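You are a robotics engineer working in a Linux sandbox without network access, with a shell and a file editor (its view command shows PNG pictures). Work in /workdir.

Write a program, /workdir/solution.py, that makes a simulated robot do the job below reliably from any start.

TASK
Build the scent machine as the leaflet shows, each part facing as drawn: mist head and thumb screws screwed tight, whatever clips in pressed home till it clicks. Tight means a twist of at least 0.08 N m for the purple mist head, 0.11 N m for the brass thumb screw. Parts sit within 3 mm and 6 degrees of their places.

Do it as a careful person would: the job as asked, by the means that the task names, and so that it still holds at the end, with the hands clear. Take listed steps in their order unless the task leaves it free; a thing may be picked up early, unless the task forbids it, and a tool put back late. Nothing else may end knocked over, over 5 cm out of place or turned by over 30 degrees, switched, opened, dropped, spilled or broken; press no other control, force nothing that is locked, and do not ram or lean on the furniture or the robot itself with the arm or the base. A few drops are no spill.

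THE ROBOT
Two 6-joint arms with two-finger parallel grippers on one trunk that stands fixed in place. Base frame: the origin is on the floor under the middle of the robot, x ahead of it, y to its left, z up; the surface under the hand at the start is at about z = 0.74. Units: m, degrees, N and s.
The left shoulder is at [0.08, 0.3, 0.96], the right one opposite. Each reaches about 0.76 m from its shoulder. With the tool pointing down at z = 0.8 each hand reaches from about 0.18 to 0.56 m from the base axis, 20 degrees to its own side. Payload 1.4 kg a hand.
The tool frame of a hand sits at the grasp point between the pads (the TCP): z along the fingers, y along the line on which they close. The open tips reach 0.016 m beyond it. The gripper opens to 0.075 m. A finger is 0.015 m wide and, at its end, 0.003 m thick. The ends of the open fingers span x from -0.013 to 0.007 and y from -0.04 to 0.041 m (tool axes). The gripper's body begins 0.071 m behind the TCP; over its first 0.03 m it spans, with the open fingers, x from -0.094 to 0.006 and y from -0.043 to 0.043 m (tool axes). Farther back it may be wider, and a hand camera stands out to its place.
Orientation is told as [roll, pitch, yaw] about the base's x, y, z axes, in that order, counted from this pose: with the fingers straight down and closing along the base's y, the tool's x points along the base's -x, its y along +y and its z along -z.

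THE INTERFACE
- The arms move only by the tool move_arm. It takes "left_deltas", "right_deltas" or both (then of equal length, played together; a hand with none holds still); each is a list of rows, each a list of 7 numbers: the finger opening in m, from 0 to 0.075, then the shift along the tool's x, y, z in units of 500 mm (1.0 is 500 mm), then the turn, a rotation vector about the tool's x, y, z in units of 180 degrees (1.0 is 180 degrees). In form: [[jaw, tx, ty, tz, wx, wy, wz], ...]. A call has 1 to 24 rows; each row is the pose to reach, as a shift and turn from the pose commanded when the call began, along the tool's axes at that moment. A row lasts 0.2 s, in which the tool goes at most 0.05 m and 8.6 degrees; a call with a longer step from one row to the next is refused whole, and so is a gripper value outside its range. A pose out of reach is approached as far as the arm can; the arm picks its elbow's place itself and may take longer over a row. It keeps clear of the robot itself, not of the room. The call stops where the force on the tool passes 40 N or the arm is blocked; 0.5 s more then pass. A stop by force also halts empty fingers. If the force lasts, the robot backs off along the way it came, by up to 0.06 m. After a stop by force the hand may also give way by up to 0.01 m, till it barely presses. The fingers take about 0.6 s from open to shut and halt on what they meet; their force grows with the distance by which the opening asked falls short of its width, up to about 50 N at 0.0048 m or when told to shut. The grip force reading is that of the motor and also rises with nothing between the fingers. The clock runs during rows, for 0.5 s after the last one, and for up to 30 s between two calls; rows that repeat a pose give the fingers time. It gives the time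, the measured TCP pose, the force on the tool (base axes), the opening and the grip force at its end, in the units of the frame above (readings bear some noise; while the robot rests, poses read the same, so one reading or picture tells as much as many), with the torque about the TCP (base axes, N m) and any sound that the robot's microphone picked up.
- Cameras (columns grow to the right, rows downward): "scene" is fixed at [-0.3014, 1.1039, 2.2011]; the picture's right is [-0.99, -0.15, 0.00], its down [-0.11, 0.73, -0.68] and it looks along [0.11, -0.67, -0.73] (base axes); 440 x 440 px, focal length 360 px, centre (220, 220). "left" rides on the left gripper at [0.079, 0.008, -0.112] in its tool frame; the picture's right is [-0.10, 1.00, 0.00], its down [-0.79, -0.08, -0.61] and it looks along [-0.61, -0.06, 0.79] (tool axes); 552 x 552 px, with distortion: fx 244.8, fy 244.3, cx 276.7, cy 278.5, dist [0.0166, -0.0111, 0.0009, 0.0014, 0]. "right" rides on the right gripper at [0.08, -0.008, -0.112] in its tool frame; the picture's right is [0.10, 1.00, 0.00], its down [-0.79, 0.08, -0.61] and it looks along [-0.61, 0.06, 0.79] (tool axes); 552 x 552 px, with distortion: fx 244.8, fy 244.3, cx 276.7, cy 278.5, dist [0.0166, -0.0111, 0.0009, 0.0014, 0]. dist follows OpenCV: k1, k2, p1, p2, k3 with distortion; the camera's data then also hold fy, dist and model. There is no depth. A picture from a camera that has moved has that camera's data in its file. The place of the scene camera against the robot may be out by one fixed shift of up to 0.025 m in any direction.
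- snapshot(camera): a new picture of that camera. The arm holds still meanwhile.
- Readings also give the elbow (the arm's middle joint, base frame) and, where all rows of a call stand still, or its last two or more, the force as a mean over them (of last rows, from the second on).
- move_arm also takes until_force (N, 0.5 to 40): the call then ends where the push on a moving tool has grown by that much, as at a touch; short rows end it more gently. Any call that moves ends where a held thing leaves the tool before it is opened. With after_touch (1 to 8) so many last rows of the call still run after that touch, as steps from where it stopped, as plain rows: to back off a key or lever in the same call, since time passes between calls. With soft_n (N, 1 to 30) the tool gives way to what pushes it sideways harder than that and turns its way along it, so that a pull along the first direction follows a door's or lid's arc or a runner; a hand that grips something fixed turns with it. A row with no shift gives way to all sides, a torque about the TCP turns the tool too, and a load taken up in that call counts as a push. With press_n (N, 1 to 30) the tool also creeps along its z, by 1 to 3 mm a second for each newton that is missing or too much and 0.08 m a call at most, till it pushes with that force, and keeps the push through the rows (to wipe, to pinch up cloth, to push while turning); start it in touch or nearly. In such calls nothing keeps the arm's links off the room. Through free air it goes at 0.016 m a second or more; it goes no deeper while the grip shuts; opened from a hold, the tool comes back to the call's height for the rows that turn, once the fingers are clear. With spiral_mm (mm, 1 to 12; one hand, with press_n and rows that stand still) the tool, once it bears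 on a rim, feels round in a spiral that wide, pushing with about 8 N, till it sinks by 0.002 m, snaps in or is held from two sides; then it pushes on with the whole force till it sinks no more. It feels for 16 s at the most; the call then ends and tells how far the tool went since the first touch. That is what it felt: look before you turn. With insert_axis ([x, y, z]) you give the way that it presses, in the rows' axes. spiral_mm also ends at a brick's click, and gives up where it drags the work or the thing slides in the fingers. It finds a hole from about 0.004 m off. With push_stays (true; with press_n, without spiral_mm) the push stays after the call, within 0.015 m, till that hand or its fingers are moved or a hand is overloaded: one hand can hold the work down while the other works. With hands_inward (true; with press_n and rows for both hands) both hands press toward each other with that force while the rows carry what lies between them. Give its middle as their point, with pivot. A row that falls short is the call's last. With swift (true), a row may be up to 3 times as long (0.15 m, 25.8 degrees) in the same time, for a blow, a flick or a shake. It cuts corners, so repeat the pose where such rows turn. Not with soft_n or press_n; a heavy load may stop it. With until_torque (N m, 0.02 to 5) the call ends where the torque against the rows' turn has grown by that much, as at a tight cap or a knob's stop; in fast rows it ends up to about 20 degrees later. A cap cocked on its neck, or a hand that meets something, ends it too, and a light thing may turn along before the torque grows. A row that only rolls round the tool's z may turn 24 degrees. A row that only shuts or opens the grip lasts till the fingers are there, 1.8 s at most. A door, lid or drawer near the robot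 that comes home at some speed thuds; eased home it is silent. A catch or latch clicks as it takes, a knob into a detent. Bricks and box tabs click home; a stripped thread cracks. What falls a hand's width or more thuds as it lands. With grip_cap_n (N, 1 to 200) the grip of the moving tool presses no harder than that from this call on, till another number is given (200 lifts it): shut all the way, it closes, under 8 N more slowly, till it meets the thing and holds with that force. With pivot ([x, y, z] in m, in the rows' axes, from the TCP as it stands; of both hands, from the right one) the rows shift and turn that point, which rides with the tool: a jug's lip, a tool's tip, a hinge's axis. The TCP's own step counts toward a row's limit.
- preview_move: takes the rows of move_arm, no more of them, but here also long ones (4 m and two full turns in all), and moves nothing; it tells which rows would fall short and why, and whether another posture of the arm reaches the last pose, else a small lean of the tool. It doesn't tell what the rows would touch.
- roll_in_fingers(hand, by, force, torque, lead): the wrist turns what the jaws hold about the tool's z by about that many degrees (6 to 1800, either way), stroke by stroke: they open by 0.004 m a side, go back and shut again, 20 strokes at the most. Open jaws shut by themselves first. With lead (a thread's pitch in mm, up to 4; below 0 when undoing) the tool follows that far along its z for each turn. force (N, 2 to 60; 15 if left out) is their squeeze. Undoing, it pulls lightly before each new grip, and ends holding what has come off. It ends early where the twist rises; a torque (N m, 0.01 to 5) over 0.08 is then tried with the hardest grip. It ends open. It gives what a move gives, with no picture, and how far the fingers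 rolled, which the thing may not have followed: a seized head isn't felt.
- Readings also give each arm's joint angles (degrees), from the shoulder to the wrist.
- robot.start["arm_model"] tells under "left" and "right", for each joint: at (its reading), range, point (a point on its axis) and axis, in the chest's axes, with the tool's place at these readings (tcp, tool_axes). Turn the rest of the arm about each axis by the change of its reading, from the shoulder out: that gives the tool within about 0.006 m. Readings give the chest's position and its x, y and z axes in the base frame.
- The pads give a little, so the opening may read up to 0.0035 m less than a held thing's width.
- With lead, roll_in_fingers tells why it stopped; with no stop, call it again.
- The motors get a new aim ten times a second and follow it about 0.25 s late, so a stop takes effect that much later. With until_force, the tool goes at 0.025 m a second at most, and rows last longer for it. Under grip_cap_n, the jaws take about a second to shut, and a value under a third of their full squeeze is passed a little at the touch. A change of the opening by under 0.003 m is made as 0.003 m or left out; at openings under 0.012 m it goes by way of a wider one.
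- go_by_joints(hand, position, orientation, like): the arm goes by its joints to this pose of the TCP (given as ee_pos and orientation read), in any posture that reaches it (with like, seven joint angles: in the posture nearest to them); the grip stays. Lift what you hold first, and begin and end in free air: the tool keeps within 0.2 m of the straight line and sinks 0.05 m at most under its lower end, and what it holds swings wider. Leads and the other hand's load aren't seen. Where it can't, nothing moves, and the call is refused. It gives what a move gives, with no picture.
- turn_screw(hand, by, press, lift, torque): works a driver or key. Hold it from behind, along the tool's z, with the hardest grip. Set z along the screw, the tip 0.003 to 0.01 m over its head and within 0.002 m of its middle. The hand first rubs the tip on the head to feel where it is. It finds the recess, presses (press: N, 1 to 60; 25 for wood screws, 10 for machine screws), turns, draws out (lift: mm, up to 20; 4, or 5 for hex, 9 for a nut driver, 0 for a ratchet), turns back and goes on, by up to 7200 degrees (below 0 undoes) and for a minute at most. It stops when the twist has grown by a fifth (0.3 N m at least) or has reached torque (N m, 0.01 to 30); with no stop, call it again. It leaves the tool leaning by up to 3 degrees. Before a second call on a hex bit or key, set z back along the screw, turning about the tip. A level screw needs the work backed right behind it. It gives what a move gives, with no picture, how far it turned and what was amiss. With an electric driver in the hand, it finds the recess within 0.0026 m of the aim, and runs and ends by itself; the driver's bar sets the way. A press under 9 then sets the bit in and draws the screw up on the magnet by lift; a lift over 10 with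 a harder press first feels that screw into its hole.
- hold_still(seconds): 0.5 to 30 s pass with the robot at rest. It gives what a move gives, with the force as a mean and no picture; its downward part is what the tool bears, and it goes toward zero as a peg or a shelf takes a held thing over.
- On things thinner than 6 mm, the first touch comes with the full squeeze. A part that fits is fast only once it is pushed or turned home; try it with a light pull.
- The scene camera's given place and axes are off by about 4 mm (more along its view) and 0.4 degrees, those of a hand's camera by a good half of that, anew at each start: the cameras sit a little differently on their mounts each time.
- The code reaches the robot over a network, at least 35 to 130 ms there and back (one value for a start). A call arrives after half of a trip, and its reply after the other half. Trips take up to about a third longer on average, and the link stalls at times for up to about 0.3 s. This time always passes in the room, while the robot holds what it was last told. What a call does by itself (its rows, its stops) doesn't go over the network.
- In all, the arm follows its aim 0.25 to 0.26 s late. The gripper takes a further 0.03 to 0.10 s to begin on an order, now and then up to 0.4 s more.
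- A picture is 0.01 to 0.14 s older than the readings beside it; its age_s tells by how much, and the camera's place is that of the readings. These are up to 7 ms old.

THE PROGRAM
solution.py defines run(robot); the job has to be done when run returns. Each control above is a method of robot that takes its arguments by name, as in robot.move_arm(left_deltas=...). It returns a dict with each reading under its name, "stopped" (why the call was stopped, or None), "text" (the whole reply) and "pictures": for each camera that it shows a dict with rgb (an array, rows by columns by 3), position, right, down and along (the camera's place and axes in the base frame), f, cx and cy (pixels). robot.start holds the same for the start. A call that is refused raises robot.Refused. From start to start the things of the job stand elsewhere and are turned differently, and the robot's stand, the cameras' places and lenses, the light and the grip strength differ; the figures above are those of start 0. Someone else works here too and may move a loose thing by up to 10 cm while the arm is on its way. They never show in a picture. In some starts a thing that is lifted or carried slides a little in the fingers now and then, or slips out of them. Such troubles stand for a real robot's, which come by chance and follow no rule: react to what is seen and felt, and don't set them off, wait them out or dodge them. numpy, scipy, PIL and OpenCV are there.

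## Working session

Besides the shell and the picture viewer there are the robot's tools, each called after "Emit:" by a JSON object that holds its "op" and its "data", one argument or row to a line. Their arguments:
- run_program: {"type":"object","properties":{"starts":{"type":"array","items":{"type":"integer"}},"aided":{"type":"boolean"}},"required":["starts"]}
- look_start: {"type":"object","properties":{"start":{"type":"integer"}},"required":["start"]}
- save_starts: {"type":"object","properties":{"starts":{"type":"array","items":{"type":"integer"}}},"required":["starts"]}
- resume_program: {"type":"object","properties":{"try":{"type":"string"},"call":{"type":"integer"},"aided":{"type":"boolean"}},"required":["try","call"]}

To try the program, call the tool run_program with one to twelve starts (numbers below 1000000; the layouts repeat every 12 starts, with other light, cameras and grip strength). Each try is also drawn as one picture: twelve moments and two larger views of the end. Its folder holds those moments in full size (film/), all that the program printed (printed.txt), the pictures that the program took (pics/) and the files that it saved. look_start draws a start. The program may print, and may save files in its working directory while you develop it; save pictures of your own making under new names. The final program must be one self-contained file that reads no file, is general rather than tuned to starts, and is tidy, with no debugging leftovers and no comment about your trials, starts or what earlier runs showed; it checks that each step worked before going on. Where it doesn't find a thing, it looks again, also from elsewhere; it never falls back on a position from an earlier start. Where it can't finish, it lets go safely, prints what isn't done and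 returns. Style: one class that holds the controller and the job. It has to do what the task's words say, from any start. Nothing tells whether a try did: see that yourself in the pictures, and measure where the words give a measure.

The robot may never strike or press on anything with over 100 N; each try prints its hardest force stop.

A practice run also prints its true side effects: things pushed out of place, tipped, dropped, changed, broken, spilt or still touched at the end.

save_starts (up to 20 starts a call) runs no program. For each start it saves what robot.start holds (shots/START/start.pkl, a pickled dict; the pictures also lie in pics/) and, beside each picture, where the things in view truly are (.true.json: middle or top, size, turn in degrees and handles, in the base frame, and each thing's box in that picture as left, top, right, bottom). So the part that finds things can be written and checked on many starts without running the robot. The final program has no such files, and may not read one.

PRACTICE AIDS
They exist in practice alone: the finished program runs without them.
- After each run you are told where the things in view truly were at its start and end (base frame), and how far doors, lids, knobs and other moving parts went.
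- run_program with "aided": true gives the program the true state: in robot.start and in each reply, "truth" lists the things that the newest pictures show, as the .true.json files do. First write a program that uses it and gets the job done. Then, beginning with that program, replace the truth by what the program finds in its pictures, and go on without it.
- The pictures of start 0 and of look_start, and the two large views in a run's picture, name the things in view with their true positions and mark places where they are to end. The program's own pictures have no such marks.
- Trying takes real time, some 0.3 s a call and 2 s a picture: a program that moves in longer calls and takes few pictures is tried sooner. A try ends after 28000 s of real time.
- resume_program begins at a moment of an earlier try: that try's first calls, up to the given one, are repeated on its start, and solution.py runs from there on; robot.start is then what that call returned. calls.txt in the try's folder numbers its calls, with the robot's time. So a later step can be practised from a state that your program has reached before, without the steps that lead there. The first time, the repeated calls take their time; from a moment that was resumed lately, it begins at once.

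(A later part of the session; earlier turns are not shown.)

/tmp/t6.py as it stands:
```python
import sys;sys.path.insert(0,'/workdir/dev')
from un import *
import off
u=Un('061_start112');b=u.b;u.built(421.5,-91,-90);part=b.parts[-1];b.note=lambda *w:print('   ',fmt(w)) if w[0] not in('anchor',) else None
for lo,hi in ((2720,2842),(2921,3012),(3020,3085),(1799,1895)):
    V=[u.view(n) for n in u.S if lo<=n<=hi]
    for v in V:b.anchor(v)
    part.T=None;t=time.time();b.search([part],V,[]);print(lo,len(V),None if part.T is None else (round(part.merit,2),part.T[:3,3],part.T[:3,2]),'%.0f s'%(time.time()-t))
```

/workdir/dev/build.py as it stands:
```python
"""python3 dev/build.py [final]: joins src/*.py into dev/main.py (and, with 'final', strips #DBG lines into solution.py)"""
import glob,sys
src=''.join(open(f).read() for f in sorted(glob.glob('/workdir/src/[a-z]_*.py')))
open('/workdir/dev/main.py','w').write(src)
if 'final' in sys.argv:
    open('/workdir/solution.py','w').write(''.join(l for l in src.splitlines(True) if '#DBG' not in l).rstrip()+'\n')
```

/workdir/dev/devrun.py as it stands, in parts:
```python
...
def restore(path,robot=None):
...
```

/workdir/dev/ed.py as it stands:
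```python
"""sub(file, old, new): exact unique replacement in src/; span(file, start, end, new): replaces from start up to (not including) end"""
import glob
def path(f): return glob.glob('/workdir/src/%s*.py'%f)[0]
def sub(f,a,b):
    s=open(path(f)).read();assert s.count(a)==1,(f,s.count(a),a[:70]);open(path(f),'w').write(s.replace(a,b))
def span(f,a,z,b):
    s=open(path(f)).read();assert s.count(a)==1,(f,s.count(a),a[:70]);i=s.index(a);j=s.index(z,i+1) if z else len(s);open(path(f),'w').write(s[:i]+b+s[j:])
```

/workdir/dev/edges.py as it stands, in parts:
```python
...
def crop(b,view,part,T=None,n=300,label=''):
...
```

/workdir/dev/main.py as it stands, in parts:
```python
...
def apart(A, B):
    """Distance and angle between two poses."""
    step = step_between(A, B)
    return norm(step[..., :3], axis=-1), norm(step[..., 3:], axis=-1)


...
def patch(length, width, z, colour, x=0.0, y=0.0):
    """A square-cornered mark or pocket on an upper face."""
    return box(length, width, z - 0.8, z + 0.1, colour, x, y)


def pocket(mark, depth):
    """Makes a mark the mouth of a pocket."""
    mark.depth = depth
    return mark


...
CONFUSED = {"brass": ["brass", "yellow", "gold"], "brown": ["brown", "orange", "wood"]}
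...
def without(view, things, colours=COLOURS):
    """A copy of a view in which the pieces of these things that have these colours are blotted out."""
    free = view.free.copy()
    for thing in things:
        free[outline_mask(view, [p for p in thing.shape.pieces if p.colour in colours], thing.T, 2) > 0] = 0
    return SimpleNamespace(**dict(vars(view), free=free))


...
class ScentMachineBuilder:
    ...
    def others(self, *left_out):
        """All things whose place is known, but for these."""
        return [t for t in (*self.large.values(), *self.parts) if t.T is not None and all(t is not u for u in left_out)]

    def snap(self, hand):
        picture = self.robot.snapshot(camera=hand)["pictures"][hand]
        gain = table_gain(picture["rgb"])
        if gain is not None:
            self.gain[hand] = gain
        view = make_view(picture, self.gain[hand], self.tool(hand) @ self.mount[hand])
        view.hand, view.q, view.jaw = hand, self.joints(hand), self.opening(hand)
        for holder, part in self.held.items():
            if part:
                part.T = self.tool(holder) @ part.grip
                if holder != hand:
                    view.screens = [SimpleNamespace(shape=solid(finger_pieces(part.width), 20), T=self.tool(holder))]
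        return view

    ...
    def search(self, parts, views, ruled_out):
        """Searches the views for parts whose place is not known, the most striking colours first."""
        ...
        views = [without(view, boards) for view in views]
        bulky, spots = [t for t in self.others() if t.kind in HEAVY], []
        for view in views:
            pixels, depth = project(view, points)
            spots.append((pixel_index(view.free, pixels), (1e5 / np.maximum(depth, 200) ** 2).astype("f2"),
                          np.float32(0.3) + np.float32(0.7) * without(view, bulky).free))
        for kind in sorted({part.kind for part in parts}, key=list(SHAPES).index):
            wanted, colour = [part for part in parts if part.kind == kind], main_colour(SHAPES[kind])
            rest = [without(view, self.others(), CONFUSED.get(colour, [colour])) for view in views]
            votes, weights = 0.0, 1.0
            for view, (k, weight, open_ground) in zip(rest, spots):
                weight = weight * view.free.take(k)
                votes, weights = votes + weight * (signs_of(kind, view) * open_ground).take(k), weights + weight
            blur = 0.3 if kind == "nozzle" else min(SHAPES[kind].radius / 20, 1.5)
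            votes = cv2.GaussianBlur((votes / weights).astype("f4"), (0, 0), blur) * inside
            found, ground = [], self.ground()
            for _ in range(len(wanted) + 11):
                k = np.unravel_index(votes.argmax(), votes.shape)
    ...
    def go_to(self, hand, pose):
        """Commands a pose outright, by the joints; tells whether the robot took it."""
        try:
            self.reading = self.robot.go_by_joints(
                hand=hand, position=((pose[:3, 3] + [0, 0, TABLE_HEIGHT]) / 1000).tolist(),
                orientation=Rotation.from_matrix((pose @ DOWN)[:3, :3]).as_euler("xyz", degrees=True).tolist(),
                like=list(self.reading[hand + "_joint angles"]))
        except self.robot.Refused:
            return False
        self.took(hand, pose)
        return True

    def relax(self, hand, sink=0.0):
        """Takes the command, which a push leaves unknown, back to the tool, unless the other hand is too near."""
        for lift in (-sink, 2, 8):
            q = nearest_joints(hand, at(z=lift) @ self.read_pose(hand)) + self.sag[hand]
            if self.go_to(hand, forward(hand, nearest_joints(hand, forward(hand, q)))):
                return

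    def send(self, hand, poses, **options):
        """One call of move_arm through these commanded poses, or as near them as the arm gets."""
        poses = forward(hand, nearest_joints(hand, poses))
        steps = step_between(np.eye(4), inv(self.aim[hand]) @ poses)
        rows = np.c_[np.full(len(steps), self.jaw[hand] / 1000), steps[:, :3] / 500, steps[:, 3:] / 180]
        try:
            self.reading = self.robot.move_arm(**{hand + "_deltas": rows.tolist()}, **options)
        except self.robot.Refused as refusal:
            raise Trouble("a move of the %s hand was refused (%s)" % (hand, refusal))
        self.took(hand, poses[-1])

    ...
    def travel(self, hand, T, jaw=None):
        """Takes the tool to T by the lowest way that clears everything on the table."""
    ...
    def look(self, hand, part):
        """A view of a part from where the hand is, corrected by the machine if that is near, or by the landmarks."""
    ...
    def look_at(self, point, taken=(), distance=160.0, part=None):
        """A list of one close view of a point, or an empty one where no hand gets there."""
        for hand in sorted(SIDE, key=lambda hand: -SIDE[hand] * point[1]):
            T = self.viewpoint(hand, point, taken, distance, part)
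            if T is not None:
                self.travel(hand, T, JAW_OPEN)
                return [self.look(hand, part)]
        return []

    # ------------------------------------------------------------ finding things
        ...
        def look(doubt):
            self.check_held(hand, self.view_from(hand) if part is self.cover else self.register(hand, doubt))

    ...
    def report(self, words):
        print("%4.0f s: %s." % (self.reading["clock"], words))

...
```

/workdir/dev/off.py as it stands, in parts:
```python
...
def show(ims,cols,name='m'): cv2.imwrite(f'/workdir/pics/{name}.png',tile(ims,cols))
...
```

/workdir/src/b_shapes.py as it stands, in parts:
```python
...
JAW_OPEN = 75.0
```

```bash
cd /workdir; for r in 1903 2320 3019 3091 3167; do sed -n "$r,$((r+9))p" runs/061_start112/calls.txt | tr '\n' ';' | sed 's/move_arm/m/g;s/snapshot/S/g;s/go_by_joints/J/g'; echo; done; grep -n "tray" src/b_shapes.py | cut -c1-150; sed -n 14,43p src/b_shapes.py | cut -c1-150; grep -h -B3 -A3 "did not get through its move (None" runs/060_*/log.txt runs/057_*/log.txt runs/053_*/log.txt | grep -v "snap\|anchor" | cut -c1-330 | head -30
```

```text
1903 3279.4 s S;1904 3290.9 s m;1905 3294.6 s m;1906 3295.5 s J;1907 3296.4 s m;1908 3298.0 s m;1909 3298.8 s J;1910 3300.9 s m;1911 3301.0 s S;1912 3303.8 s m;
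2320 4241.8 s S;2321 4245.8 s m;2322 4249.4 s m;2323 4250.2 s J;2324 4251.1 s m;2325 4252.7 s m;2326 4253.5 s J;2327 4255.9 s m;2328 4256.0 s S;2329 4258.9 s m;
3019 5703.1 s S;3020 5713.0 s m;3021 5716.6 s m;3022 5717.4 s J;3023 5718.4 s m;3024 5720.0 s m;3025 5720.8 s J;3026 5723.8 s m;3027 5723.9 s S;3028 5726.4 s m;
3091 5848.1 s S;3092 5858.9 s m;3093 5862.5 s m;3094 5863.5 s J;3095 5864.5 s m;3096 5866.1 s m;3097 5866.9 s J;3098 5868.9 s m;3099 5868.9 s S;3100 5872.9 s m;
3167 6009.1 s S;3168 6012.4 s m;3169 6016.0 s m;3170 6016.8 s J;3171 6017.8 s m;3172 6019.3 s m;3173 6020.1 s J;3174 6022.6 s m;3175 6022.6 s S;3176 6025.9 s m;
24:def tray_pieces(fittings):
46:    "parts tray": solid(tray_pieces(False), 3),
47:    "fittings tray": solid(tray_pieces(True), 3),
74:COVER_TO_TRAY = at(y=-69)  # the kit comes with the cover on the back half of the parts tray
75:LANDMARKS = ("chassis", "parts tray", "fittings tray")
    for x, y in SCREW_POSTS:
        pieces += [cylinder(13, DECK, 76, "grey", x, y), disc(5.3, 76, None, x, y)]
    for s in (-1, 1):
        pieces += [box(2.8, 97.5, DECK, 28.5, "black", -75 + 27.4 * s),
                   cylinder(8.5, DECK, 29.5, "black", -75, 53.5 * s), cylinder(6, 29.5, 37.6, "black", -75, 53.5 * s)]
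        pieces += [box(5.7, width, DECK, 23.3, "black", -75 + 19 * s, y)
                   for y, width in ((-47.4, 2.7), (-25.5, 9.8), (0, 9.8), (25.5, 9.8), (47.4, 2.7))]
    return pieces


def tray_pieces(fittings):
    pieces = [box(260, 280, 0, 6, "grey")]
    for s in (-1, 1):
        pieces += [box(260, 3.5, 6, 10, "grey", 0, 138.25 * s), box(3.5, 273, 6, 10, "grey", 128.25 * s)]
    if not fittings:
        return pieces + [box(66, 122, 6, 11, "grey", -83, -70)] + [
            pocket(patch(52.4, 10.3, 11, "grey", -83, y), 2) for y in (-115, -85, -55, -25)]
    for x, length, width, top, slot in ((-85, 56, 26, 18, (41.5, 13.5)), (0, 56, 22, 18, (41.5, 9.5)),
                                        (85, 64, 18, 17, (51.5, 3.9))):
        pieces += [box(length, width, 6, top, "grey", x, -100), pocket(patch(*slot, top, None, x, -100), 10)]
    return pieces + [box(80, 24, 6, 20, "grey", 50, -30), disc(6, 20, None, 24, -30), disc(6, 20, None, 76, -30),
                     box(26, 26, 6, 46, "grey", 0, 100), disc(7, 46, None, 0, 100)]


def cover_pieces():
    holes = [(6.3, x, y) for x, y in SCREW_POSTS] + [(8, 45, -47), (12.8, 68, 25)]
    return [box(224, 129, 0, 77, "white"), box(59, 14.7, 77, 96, "wood", -2, -5)] + [
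        disc(d, 77, None, x, y) for d, x, y in holes]


  HELD cover  0.95 [-1.55 -0.27  1.28  0.22  0.   -0.05]
#1031 t1714 move_arm l {'left_deltas': 22} F[-3.8, -0.7, -6.0] w15.7 g57 left hand out of reach, approached as far as the arm can: row 4 (row 4: joint 4 at its end (1 is at the shoulder); short by 0.013 m and 1.0 degrees)
  behind (373.240661843255, 13.008430958116234) [  7.35  56.72  24.64  78.17  61.08 -80.82] [ 41.2  -14.07  22.86 -16.58   8.48  41.47]
  TROUBLE the left hand did not get through its move (None) 
#1032 t1715 go_by_joints r {} F[0.0, -0.4, 0.0] w74.8 g0 
#1033 t1716 go_by_joints l {} F[-4.7, -0.4, -3.9] w15.7 g57 
#1034 t1716 move_arm l {'left_deltas': 2} F[5.7, 0.6, -0.8] w15.7 g57 
```

```bash
cd /workdir/dev; cat > /tmp/e65.py <<'E'
from ed import *
sub('b','pocket(patch(52.4, 10.3, 11, "grey", -83, y), 2)','pocket(patch(52.4, 10.3, 11, None, -83, y), 2)')
sub('n','''            rest = [without(view, self.others(), CONFUSED.get(colour, [colour])) for view in views]
            votes''','''            holes = [None] * (kind == "nozzle")  # those of other things would pass for its own
            rest = [without(view, self.others(), CONFUSED.get(colour, [colour]) + holes) for view in views]
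            votes''')
sub('o','''            if T is not None:
                self.travel(hand, T, JAW_OPEN)
                return [self.look(hand, part)]
        return []
''','''            if T is None:
                continue
            try:
                self.travel(hand, T, JAW_OPEN)
                return [self.look(hand, part)]
            except Trouble as trouble:
                self.report("looking from elsewhere, since %s" % trouble)
                self.relax(hand)
        return []
''')
E
PYTHONPATH=. python3 /tmp/e65.py; cd ..; python3 dev/build.py; sed -i "s/b.note=lambda \*w:print('   ',fmt(w)) if w\[0\] not in('anchor',) else None/b.note=lambda *w:print('   ',fmt(w)) if w[0]=='spot' else None/" /tmp/t6.py; python3 /tmp/t6.py | cut -c1-110 > /tmp/o6 &
cat > /tmp/t7.py <<'E'
import sys;sys.path.insert(0,'/workdir/dev')
from devrun import *
import glob
for run in sorted(glob.glob('/workdir/runs/060_*'))+sorted(glob.glob('/workdir/runs/057_*')):
    b=restore(run+'/ck_stock.pkl');c=restore(run+'/ck_s0.pkl')
    for p,q in zip(b.parts,c.parts):p.T=q.T
    part=b.parts[-1];T=part.T;part.T=None;N=[];b.note=lambda *w:N.append(w) if w[0]=='spot' else 0
    t=time.time();b.search([part],b.views,[])
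    print(run[-12:],None if T is None else T[:3,3],None if part.T is None else (round(part.merit,2),part.T[:3,3],part.T[2,2].round(2)),[round(w[-1][1]+.6*w[-1][2],2) if w[-1] else 0 for w in N],'%.0f s'%(time.time()-t),flush=True)
E
python3 /tmp/t7.py | cut -c1-220; wait; cat /tmp/o6
```

```text
060_start104 [463.46 383.95  15.61] (0.89, array([464.21, 384.17,  15.72]), 1.0) [0.88, 0.24, 0.65, 0.53, 0.81, 0.51, 0.59, 0.3, 0, 0, 0.4, 0.29] 14 s
060_start106 [419.26  88.98  11.42] (0.8, array([418.41,  90.77,  11.57]), 1.0) [0.8, 0.34, 0, 0.27, 0.33, 0.67, 0.62, 0.44, 0.66, 0.56, 0.31, 0.76] 15 s
060_start107 [464.76 391.7   14.72] (0.93, array([463.15, 391.67,  16.8 ]), 1.0) [0.93, 0.78, 0.27, 0.3, 0.58, 0.28, 0.94, 0.7, 0.92, 0.24, 0.55, 0.73] 15 s
060_start108 [404.16 339.03  10.02] (0.92, array([404.96, 339.92,  10.11]), 1.0) [0.92, 0.34, 0.68, 0.28, 0.32, 0.65, 0.56, 0.49, 0.36, 0.33, 0.28, 0.23] 18 s
060_start109 [502.47  84.55   9.4 ] (0.8, array([501.99,  85.21,   9.01]), 1.0) [0.79, 0.47, 0.29, 0.66, 0.44, 0.26, 0, 0.95, 0.52, 0, 0.36, 0.46] 14 s
060_start110 [481.76 294.6   15.77] (0.97, array([481.33, 295.76,  16.78]), 1.0) [0.96, 0.99, 0.41, 0.98, 0, 0.17, 0.2, 0.23, 0.2, 0, 0.31, 0.27] 16 s
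060_start115 [396.92 271.16   9.94] (1.06, array([396.91, 271.16,   9.94]), 1.0) [1.06] 3 s
060_start117 [455.17 193.44  16.05] (0.86, array([456.28, 195.39,  16.51]), 1.0) [0.86, 0.85, 0.75, 0.22, 0.15, 0.89, 0.3, 0.96, 0.26, 0.26, 0.22, 0.34] 18 s
060_start123 [344.    92.72  12.83] (0.9, array([343.92,  92.57,  11.03]), 1.0) [0.91, 0, 0.53, 0, 0.54, 0.23, 0, 0.53, 0.32, 0.22, 0.41, 0.46] 14 s
057_start100 [532.44  79.88  10.44] (1.0, array([532.42,  79.88,  10.45]), 1.0) [1.0, 0.66, 0, 0.25, 0.21, 0.24, 0.38, 0.71, 0.63, 0.5, 0, 0.72] 12 s
057_start101 [384.55  98.74   9.44] (0.9, array([382.58,  99.17,  10.68]), 1.0) [0.89, 0.29, 0.68, 0.59, 0.25, 0.26, 0.53, 0.54, 0.23, 0.29, 0.29, 0.28] 16 s
057_start102 [595.19 226.42   9.74] (0.9, array([596.9 , 223.26,   9.33]), 1.0) [0.9, 0.31, 0.37, 0.51, 0.53, 0.31, 0.36, 0.6, 0.68, 0.43, 0.27, 0.39] 14 s
057_start103 [396.68 272.04   9.88] (1.01, array([396.67, 272.05,   9.89]), 1.0) [1.01] 3 s
057_start105 [455.66 196.2   15.57] (0.97, array([455.73, 196.68,  15.79]), 1.0) [0.97, 0.65, 0.22, 0.62, 0, 0.5, 0.37, 0.43, 0.55, 0.2, 0.29, 0.24] 16 s
/057_start96 [405.22 340.09   9.81] (0.82, array([405.89, 341.66,  10.35]), 1.0) [0.83, 0.31, 0.43, 0.28, 0.47, 0.33, 0.29, 0.44, 0.32, 0.39, 0.25, 0.35] 15 s
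/057_start97 [501.93  86.18  11.04] (0.87, array([502.08,  85.46,   9.71]), 1.0) [0.88, 0.25, 0.24, 0, 0.21, 0.42, 0.78, 0.22, 0.27, 0, 0.34, 0.34] 15 s
/057_start98 [481.18 295.43  15.93] (0.95, array([480.88, 296.3 ,  16.71]), 1.0) [0.95, 1.01] 4 s
/057_start99 [344.05  92.08  12.05] (0.91, array([343.94,  92.46,  10.54]), 1.0) [0.91, 0.52, 0.38, 0.25, 0.49, 0.63, 0.31, 0.77, 0.58, 0.49, 0.32, 0.6] 22 s
    spot nozzle [ 448. -176.   87.] 5 (([405.3 , -83.41, 109.98]), 0.34, 0.38)
    spot nozzle [460. 348.  16.] 5 (([459.94, 348.09,  18.09]), 0.27, 0.07)
    spot nozzle [432. 348.  16.] 5 (([419.19, 327.7 ,  20.58]), 0.26, 0.12)
    spot nozzle [ 672. -260.   13.] 5 (([ 672.32, -258.79,   16.38]), 0.25, 0.01)
    spot nozzle [ 368. -208.   43.] 1 (([ 382.01, -207.6 ,   92.32]), 0.23, 0.52)
    spot nozzle [ 464. -164.   87.] 5 (([400.7 , -89.99, 109.73]), 0.27, 0.54)
    spot nozzle [680. 352.  13.] 5 (([655.02, 355.35,  15.86]), 0.17, 0.04)
    spot nozzle [ 440. -296.   26.] 5 (([ 438.68, -291.58,   16.07]), 0.5, 0.21)
    spot nozzle [668. 108.  13.] 5 (([652.11, 132.95,  13.95]), 0.12, 0.1)
    spot nozzle [ 504. -300.   24.] 5 (([ 507.73, -296.52,   19.38]), 0.49, 0.31)
    spot nozzle [360. -80.  98.] 5 (([359.38, -79.66,  89.25]), 0.3, 0.26)
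    spot nozzle [472. 316.  27.] 5 (([478.9 , 314.54,  19.85]), 0.13, 0.23)
2720 58 (0.63, array([ 438.68, -291.58,   16.07]), array([ 0.01, -0.  ,  1.  ])) 18 s
    spot nozzle [ 340. -100.   31.] 3 (([ 337.79, -102.34,    8.75]), 0.25, 0.31)
    spot nozzle [348. 532.  43.] 5 (([347.78, 535.27,   9.57]), 0.32, 0.17)
    spot nozzle [ 448. -180.   87.] 4 (([ 444.16, -205.33,   86.48]), 0.29, 0.38)
    spot nozzle [ 504. -300.   24.] 5 (([ 507.67, -294.68,   15.86]), 0.72, 0.22)
    spot nozzle [ 372. -136.  125.] 3 (([ 370.91, -133.96,  104.83]), 0.21, 0.4)
    spot nozzle [688. 360.   7.] 5 (([654.44, 346.81,  17.54]), 0.18, 0.06)
    spot nozzle [360. 556.  31.] 5 (([360.91, 556.62,  10.1 ]), 0.25, 0.2)
    spot nozzle [524. 348.  16.] 5 (([527.27, 339.22,  17.52]), 0.22, 0.19)
    spot nozzle [344. 512.  43.] 5 (([315.09, 618.4 ,   9.94]), 0.11, 0.28)
    spot nozzle [ 408. -256.   13.] 5 (([ 415.76, -257.28,   14.22]), 0.14, 0.07)
    spot nozzle [ 396. -104.  123.] 3 (([ 394.31, -107.1 ,   87.85]), 0.74, 0.15)
    spot nozzle [460. 352.  18.] 5 (([460.14, 351.84,  20.21]), 0.24, 0.06)
2921 42 (0.85, array([ 507.67, -294.68,   15.86]), array([-0.02,  0.81, -0.59])) 17 s
    spot nozzle [ 672. -256.   13.] 5 (([ 651.41, -258.36,   15.54]), 0.23, 0.1)
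    spot nozzle [ 420. -412.   37.] 3 (([ 440.57, -394.42,   21.97]), 0.49, 0.26)
    spot nozzle [676. 348.  13.] 5 (([674.93, 347.57,  16.88]), 0.22, 0.01)
    spot nozzle [ 672. -288.   13.] 5 (([ 672.76, -288.74,   13.83]), 0.33, 0.05)
    spot nozzle [352. 532.  31.] 5 (([346.25, 582.4 ,   8.98]), 0.18, 0.23)
    spot nozzle [ 404. -196.  123.] 5 (([ 403.68, -199.11,   89.21]), 0.26, 0.4)
    spot nozzle [ 480. -128.   87.] 5 (([ 453.08, -117.29,   88.72]), 0.37, 0.34)
    spot nozzle [ 680. -508.    7.] 5 (([ 661.42, -498.31,   14.35]), 0.21, 0.11)
    spot nozzle [ 480. -148.   87.] 5 (([ 487.13, -152.92,   88.32]), 0.39, 0.15)
    spot nozzle [ 464. -332.   49.] 3 (([ 509.44, -298.24,   18.71]), 0.46, 0.24)
    spot nozzle [ 672. -308.   13.] 5 (([ 671.83, -309.38,   15.85]), 0.25, 0.02)
    spot nozzle [676. 100.   7.] 5 (([647.89, 118.43,  15.93]), 0.21, 0.08)
3020 28 (0.59, array([ 509.44, -298.24,   18.71]), array([ 0.03, -0.09,  1.  ])) 18 s
    spot nozzle [ 500. -312.   24.] 5 (([ 499.57, -309.04,   15.82]), 0.7, 0.37)
    spot nozzle [464. 344.  16.] 5 (([469.02, 336.31,  18.48]), 0.35, 0.27)
    spot nozzle [ 444. -184.   87.] 3 (([ 447.28, -188.05,   86.78]), 0.13, 0.22)
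    spot nozzle [680. 348.  13.] 5 (([680.39, 349.35,  15.07]), 0.21, 0.01)
    spot nozzle [672. 100.   7.] 5 (([643.97, 116.54,  15.06]), 0.18, 0.08)
    spot nozzle [340.  12.   7.] 5 (([347.29,  14.22,  13.07]), 0.32, 0.36)
    spot nozzle [ 672. -260.   13.] 5 (([ 672.08, -259.97,   15.24]), 0.2, 0.03)
    spot nozzle [ 672. -504.   13.] 5 (([ 660.37, -505.7 ,   14.3 ]), 0.23, 0.14)
    spot nozzle [344.  32.   7.] 5 (([330.16,  28.73,   8.57]), 0.17, 0.29)
    spot nozzle [440. 324.  27.] 5 (([434.17, 339.87,  18.18]), 0.3, 0.1)
    spot nozzle [416. -64. 142.] 2 (([414.73, -64.4 , 107.21]), 0.17, 0.27)
    spot nozzle [ 404. -500.   13.] 5 (([ 404.72, -499.39,   15.25]), 0.23, 0.06)
1799 45 (0.92, array([ 499.57, -309.04,   15.82]), array([ 0.01, -0.  , -1.  ])) 18 s
```

```bash
cd /workdir; cat > /tmp/t8.py <<'E'
import sys;sys.path.insert(0,'/workdir/dev')
from devrun import *
import glob,off
tiles=[]
for run in sys.argv[2:]:
    run='/workdir/runs/'+run
    b=restore(run+'/ck_stock.pkl');c=restore(run+'/ck_s0.pkl')
    for p,q in zip(b.parts,c.parts):p.T=q.T
    part=b.parts[-1];T=part.T;part.T=None;F=[];fa=b.fit_about
    def spy(part,views,point,ground):
        f=fa(part,views,point,ground)
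        if f and f.merit>0.7 and apart(f.T,T)[0]>10:F.append((f,views))
        return f
    b.fit_about=spy;b.search([part],b.views,[])
    for f,V in F:
        print(run[-12:],'m %.2f s %.2f rank %.2f'%(f.merit,f.support,f.rank),f.T[:3,3],f.T[:3,2],len(V),'true at',T[:3,3],flush=True)
        tiles+=[off.crop(v,f.T[:3,3],30,[(part.shape,f.T)],180,'%s %.2f'%(run[-3:],f.merit),[]) for v in (V*2)[:2]]
off.show(tiles,8,sys.argv[1])
E
python3 /tmp/t8.py m1 057_start98 060_start110 060_start107 060_start104 & python3 /tmp/t8.py m2 060_start117 060_start109 057_start97 057_start99; wait; python3 -c "
import cv2,numpy as np
cv2.imwrite('pics/m.png',np.vstack([cv2.imread('pics/m1.png'),cv2.imread('pics/m2.png')]))"
```

```text
/057_start98 m 1.01 s 0.60 rank 1.02 [608.33 435.22  92.48] [-0.01 -0.1  -1.  ] 3 true at [481.18 295.43  15.93]
060_start117 m 0.85 s 0.59 rank 1.09 [ 791.19 -188.69   12.12] [-0.22  0.96  0.2 ] 5 true at [455.17 193.44  16.05]
060_start117 m 0.76 s 0.53 rank 0.76 [ 795.38 -195.77   10.95] [0. 0. 1.] 5 true at [455.17 193.44  16.05]
060_start117 m 0.89 s 0.58 rank 0.76 [549.23 190.24  94.39] [ 0.99  0.02 -0.11] 3 true at [455.17 193.44  16.05]
060_start117 m 0.96 s 0.68 rank 1.12 [ 807.98 -208.38   11.06] [ 0.23  0.97 -0.1 ] 4 true at [455.17 193.44  16.05]
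060_start110 m 0.99 s 0.64 rank 0.97 [609.77 447.82  92.45] [-0.   -0.01 -1.  ] 4 true at [481.76 294.6   15.77]
060_start110 m 0.98 s 0.63 rank 0.65 [609.94 448.89  92.11] [-0.02 -0.05 -1.  ] 4 true at [481.76 294.6   15.77]
060_start109 m 0.95 s 0.62 rank 0.83 [585.12 314.34  92.61] [-0.3  -0.47 -0.83] 5 true at [502.47  84.55   9.4 ]
060_start107 m 0.78 s 0.79 rank 0.88 [563.92 371.29  91.68] [0.   0.01 1.  ] 3 true at [464.76 391.7   14.72]
060_start107 m 0.90 s 0.73 rank 0.83 [609.77 491.33  90.13] [-0.03 -0.08 -1.  ] 3 true at [464.76 391.7   14.72]
060_start107 m 0.90 s 0.73 rank 0.57 [608.41 482.95  90.84] [-0.03 -0.08 -1.  ] 3 true at [464.76 391.7   14.72]
060_start107 m 0.72 s 0.75 rank 0.70 [579.96 459.8   91.59] [-0.    0.01  1.  ] 3 true at [464.76 391.7   14.72]
/057_start97 m 0.78 s 0.52 rank 0.68 [677.99 133.95  93.19] [-0.41 -0.76 -0.5 ] 4 true at [501.93  86.18  11.04]
060_start104 m 0.79 s 0.76 rank 0.82 [562.64 342.97  91.24] [-0.05  0.07  1.  ] 5 true at [463.46 383.95  15.61]
/057_start99 m 0.76 s 0.61 rank 0.95 [703.93  21.02   8.06] [ 0.2   0.78 -0.6 ] 3 true at [344.05  92.08  12.05]
```

View /workdir/pics/m.png

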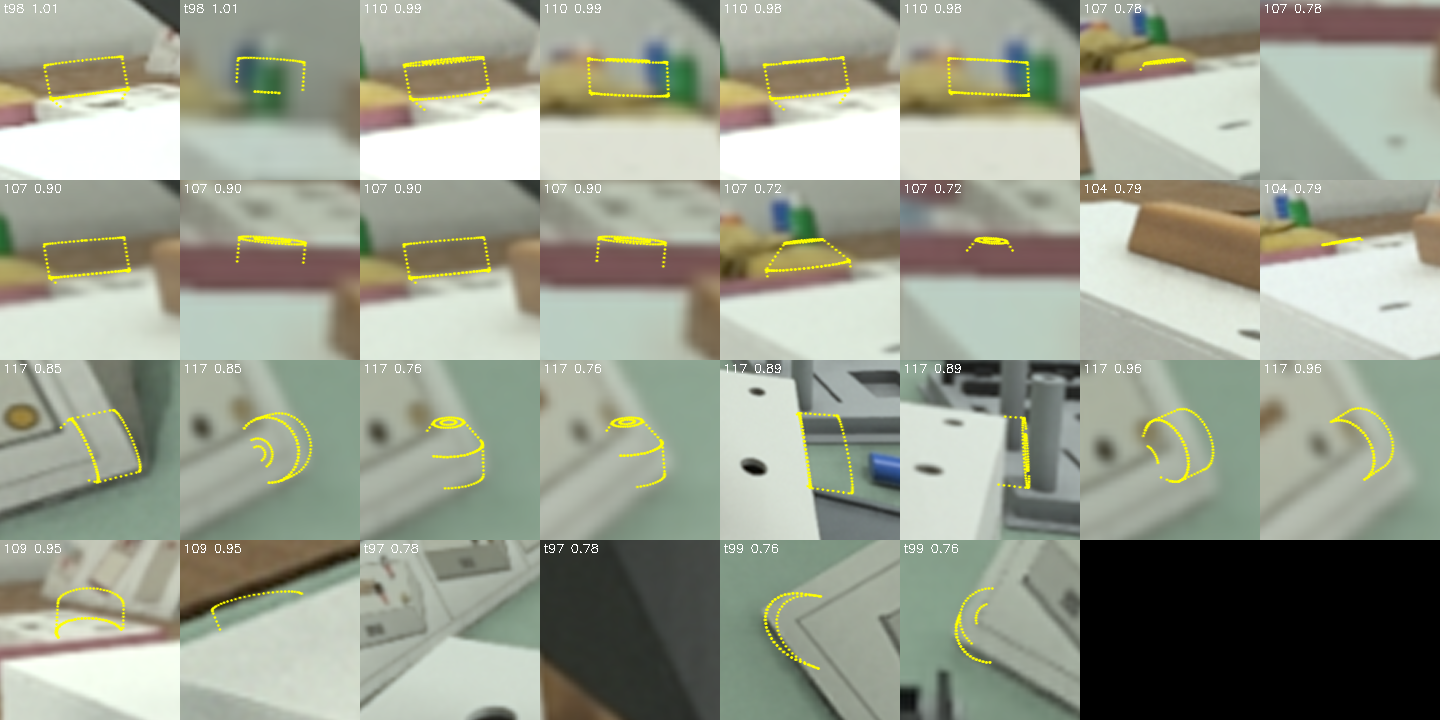

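```bash
cd /workdir && ls && diff -rq src src_061; cmp solution.py /tmp/sol_061.py && echo same; wc -l solution.py src/*.py
```

```text
dev
found77.pkl
found89.pkl
found91.pkl
found95.pkl
pics
runs
shots
solution.py
src
src_047
src_048
src_051
src_053
src_057
src_060
src_061
start0
Files src/b_shapes.py and src_061/b_shapes.py differ
Files src/d_search.py and src_061/d_search.py differ
Files src/e_plan.py and src_061/e_plan.py differ
Files src/n_see.py and src_061/n_see.py differ
Files src/o_move.py and src_061/o_move.py differ
same
  2672 solution.py
   297 src/a_geom.py
    99 src/b_shapes.py
   118 src/c_vision.py
   294 src/d_search.py
   123 src/e_plan.py
   121 src/f_grasp.py
    75 src/m_class.py
   307 src/n_see.py
   176 src/o_move.py
   159 src/p_survey.py
   441 src/q_handle.py
   521 src/r_job.py
  5403 total
```

```bash
cd /workdir && diff -r src_061 src
```

```text
diff -r src_061/b_shapes.py src/b_shapes.py
30c30
<             pocket(patch(52.4, 10.3, 11, "grey", -83, y), 2) for y in (-115, -85, -55, -25)]
---
>             pocket(patch(52.4, 10.3, 11, None, -83, y), 2) for y in (-115, -85, -55, -25)]
66c66,67
<     "nozzle": solid([cylinder(22, -9.5, 1.5, None), cylinder(22, 1.5, 9.5, "white", top=10), disc(5, 9.5, "black")]),
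---
>     "nozzle": solid([cylinder(22, -9.5, 1.5, None), cylinder(22, 1.5, 9.5, "white", top=10), disc(5, 9.5, "black"),
>                      prism(*disc(21, -8.8, None).corners, "white", rims=False), disc(11.5, -8.85, "black")]),
68,69c69,70
< # The ways in which each part can rest square on a flat top, the usual one first.
< RESTING = {kind: about("x", [0, 90]) for kind in ("bottle", "pump", "nozzle", "filter", "fan", "wheel")} | {
---
> # The ways in which each part can rest on a flat top, the usual one first.
> RESTING = {kind: about("x", [0, 90]) for kind in ("bottle", "pump", "filter", "fan", "wheel")} | {
72c73
<     "tube": about("x", [0, 90, 180])}
---
>     "tube": about("x", [0, 90, 180]), "nozzle": about("x", [0, 90, 127, 180])}
diff -r src_061/d_search.py src/d_search.py
218,229d217
< def spout_side(views, T):
<     """The turn that stands the nozzle's upright model at T on its head, if near views show no spout on top."""
<     spots, contrasts = apply(T, apply(about("z", np.arange(0, 360, 45)), np.array([[0.7, 0, 9.5], [3.9, 0, 9.5]]))), []
<     for view in views:
<         pixels, depth = project(view, spots)
<         if T[2, 2] > 0.8 and depth.max() < 240 and pick_pixels(view.free, pixels).all():
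<             hole, ring = pick_pixels(view.image.sum(2), pixels).T
<             contrasts.append(1 - hole.mean() / np.percentile(ring, 25))
<     print("spout", np.round(contrasts, 2))  #DBG
<     return at(z=-4) @ about("x", 180) @ at(z=4) if contrasts and max(contrasts) < 0.2 else np.eye(4)
< 
< 
250c238
<     side = dict(bridge=holes_side, bottle=neck_side, filter=pleats_way, nozzle=spout_side, card=chips_side).get(kind)
---
>     side = dict(bridge=holes_side, bottle=neck_side, filter=pleats_way, card=chips_side).get(kind)
diff -r src_061/e_plan.py src/e_plan.py
59c59,60
<     tumbled = 0.1 - 0.07 * any(square) + (kind in ("bottle", "pump", "nozzle")) * (0.1 + 0.3 * (up[2] < -0.5))
---
>     tumbled = 0.1 - 0.07 * any(square) + (kind in ("bottle", "pump")) * (0.1 + 0.3 * (up[2] < -0.5))
>     tumbled += 0.05 * (kind == "nozzle")
diff -r src_061/n_see.py src/n_see.py
230,231c230,233
<         if part.kind == "nozzle":
<             fits.append(tried(at(*point[:2], height(ground.narrow, point) + 9.5), flat))
---
>         if part.kind == "nozzle":  # it mirrors what is around it, so its colour tells little
>             spot = at(*point[:2], height(ground.narrow, point) + 10)
>             turns = *OVER, *(yaws[::3, None] @ RESTING["nozzle"][1:3]).reshape(-1, 4, 4)
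>             fits += [tried(spot @ turn, flat) for turn in turns]
256c258,259
<             rest = [without(view, self.others(), CONFUSED.get(colour, [colour])) for view in views]
---
>             holes = [None] * (kind == "nozzle")  # those of other things would pass for its own
>             rest = [without(view, self.others(), CONFUSED.get(colour, [colour]) + holes) for view in views]
diff -r src_061/o_move.py src/o_move.py
168c168,170
<             if T is not None:
---
>             if T is None:
>                 continue
>             try:
170a173,175
>             except Trouble as trouble:
>                 self.report("looking from elsewhere, since %s" % trouble)
>                 self.relax(hand)
```

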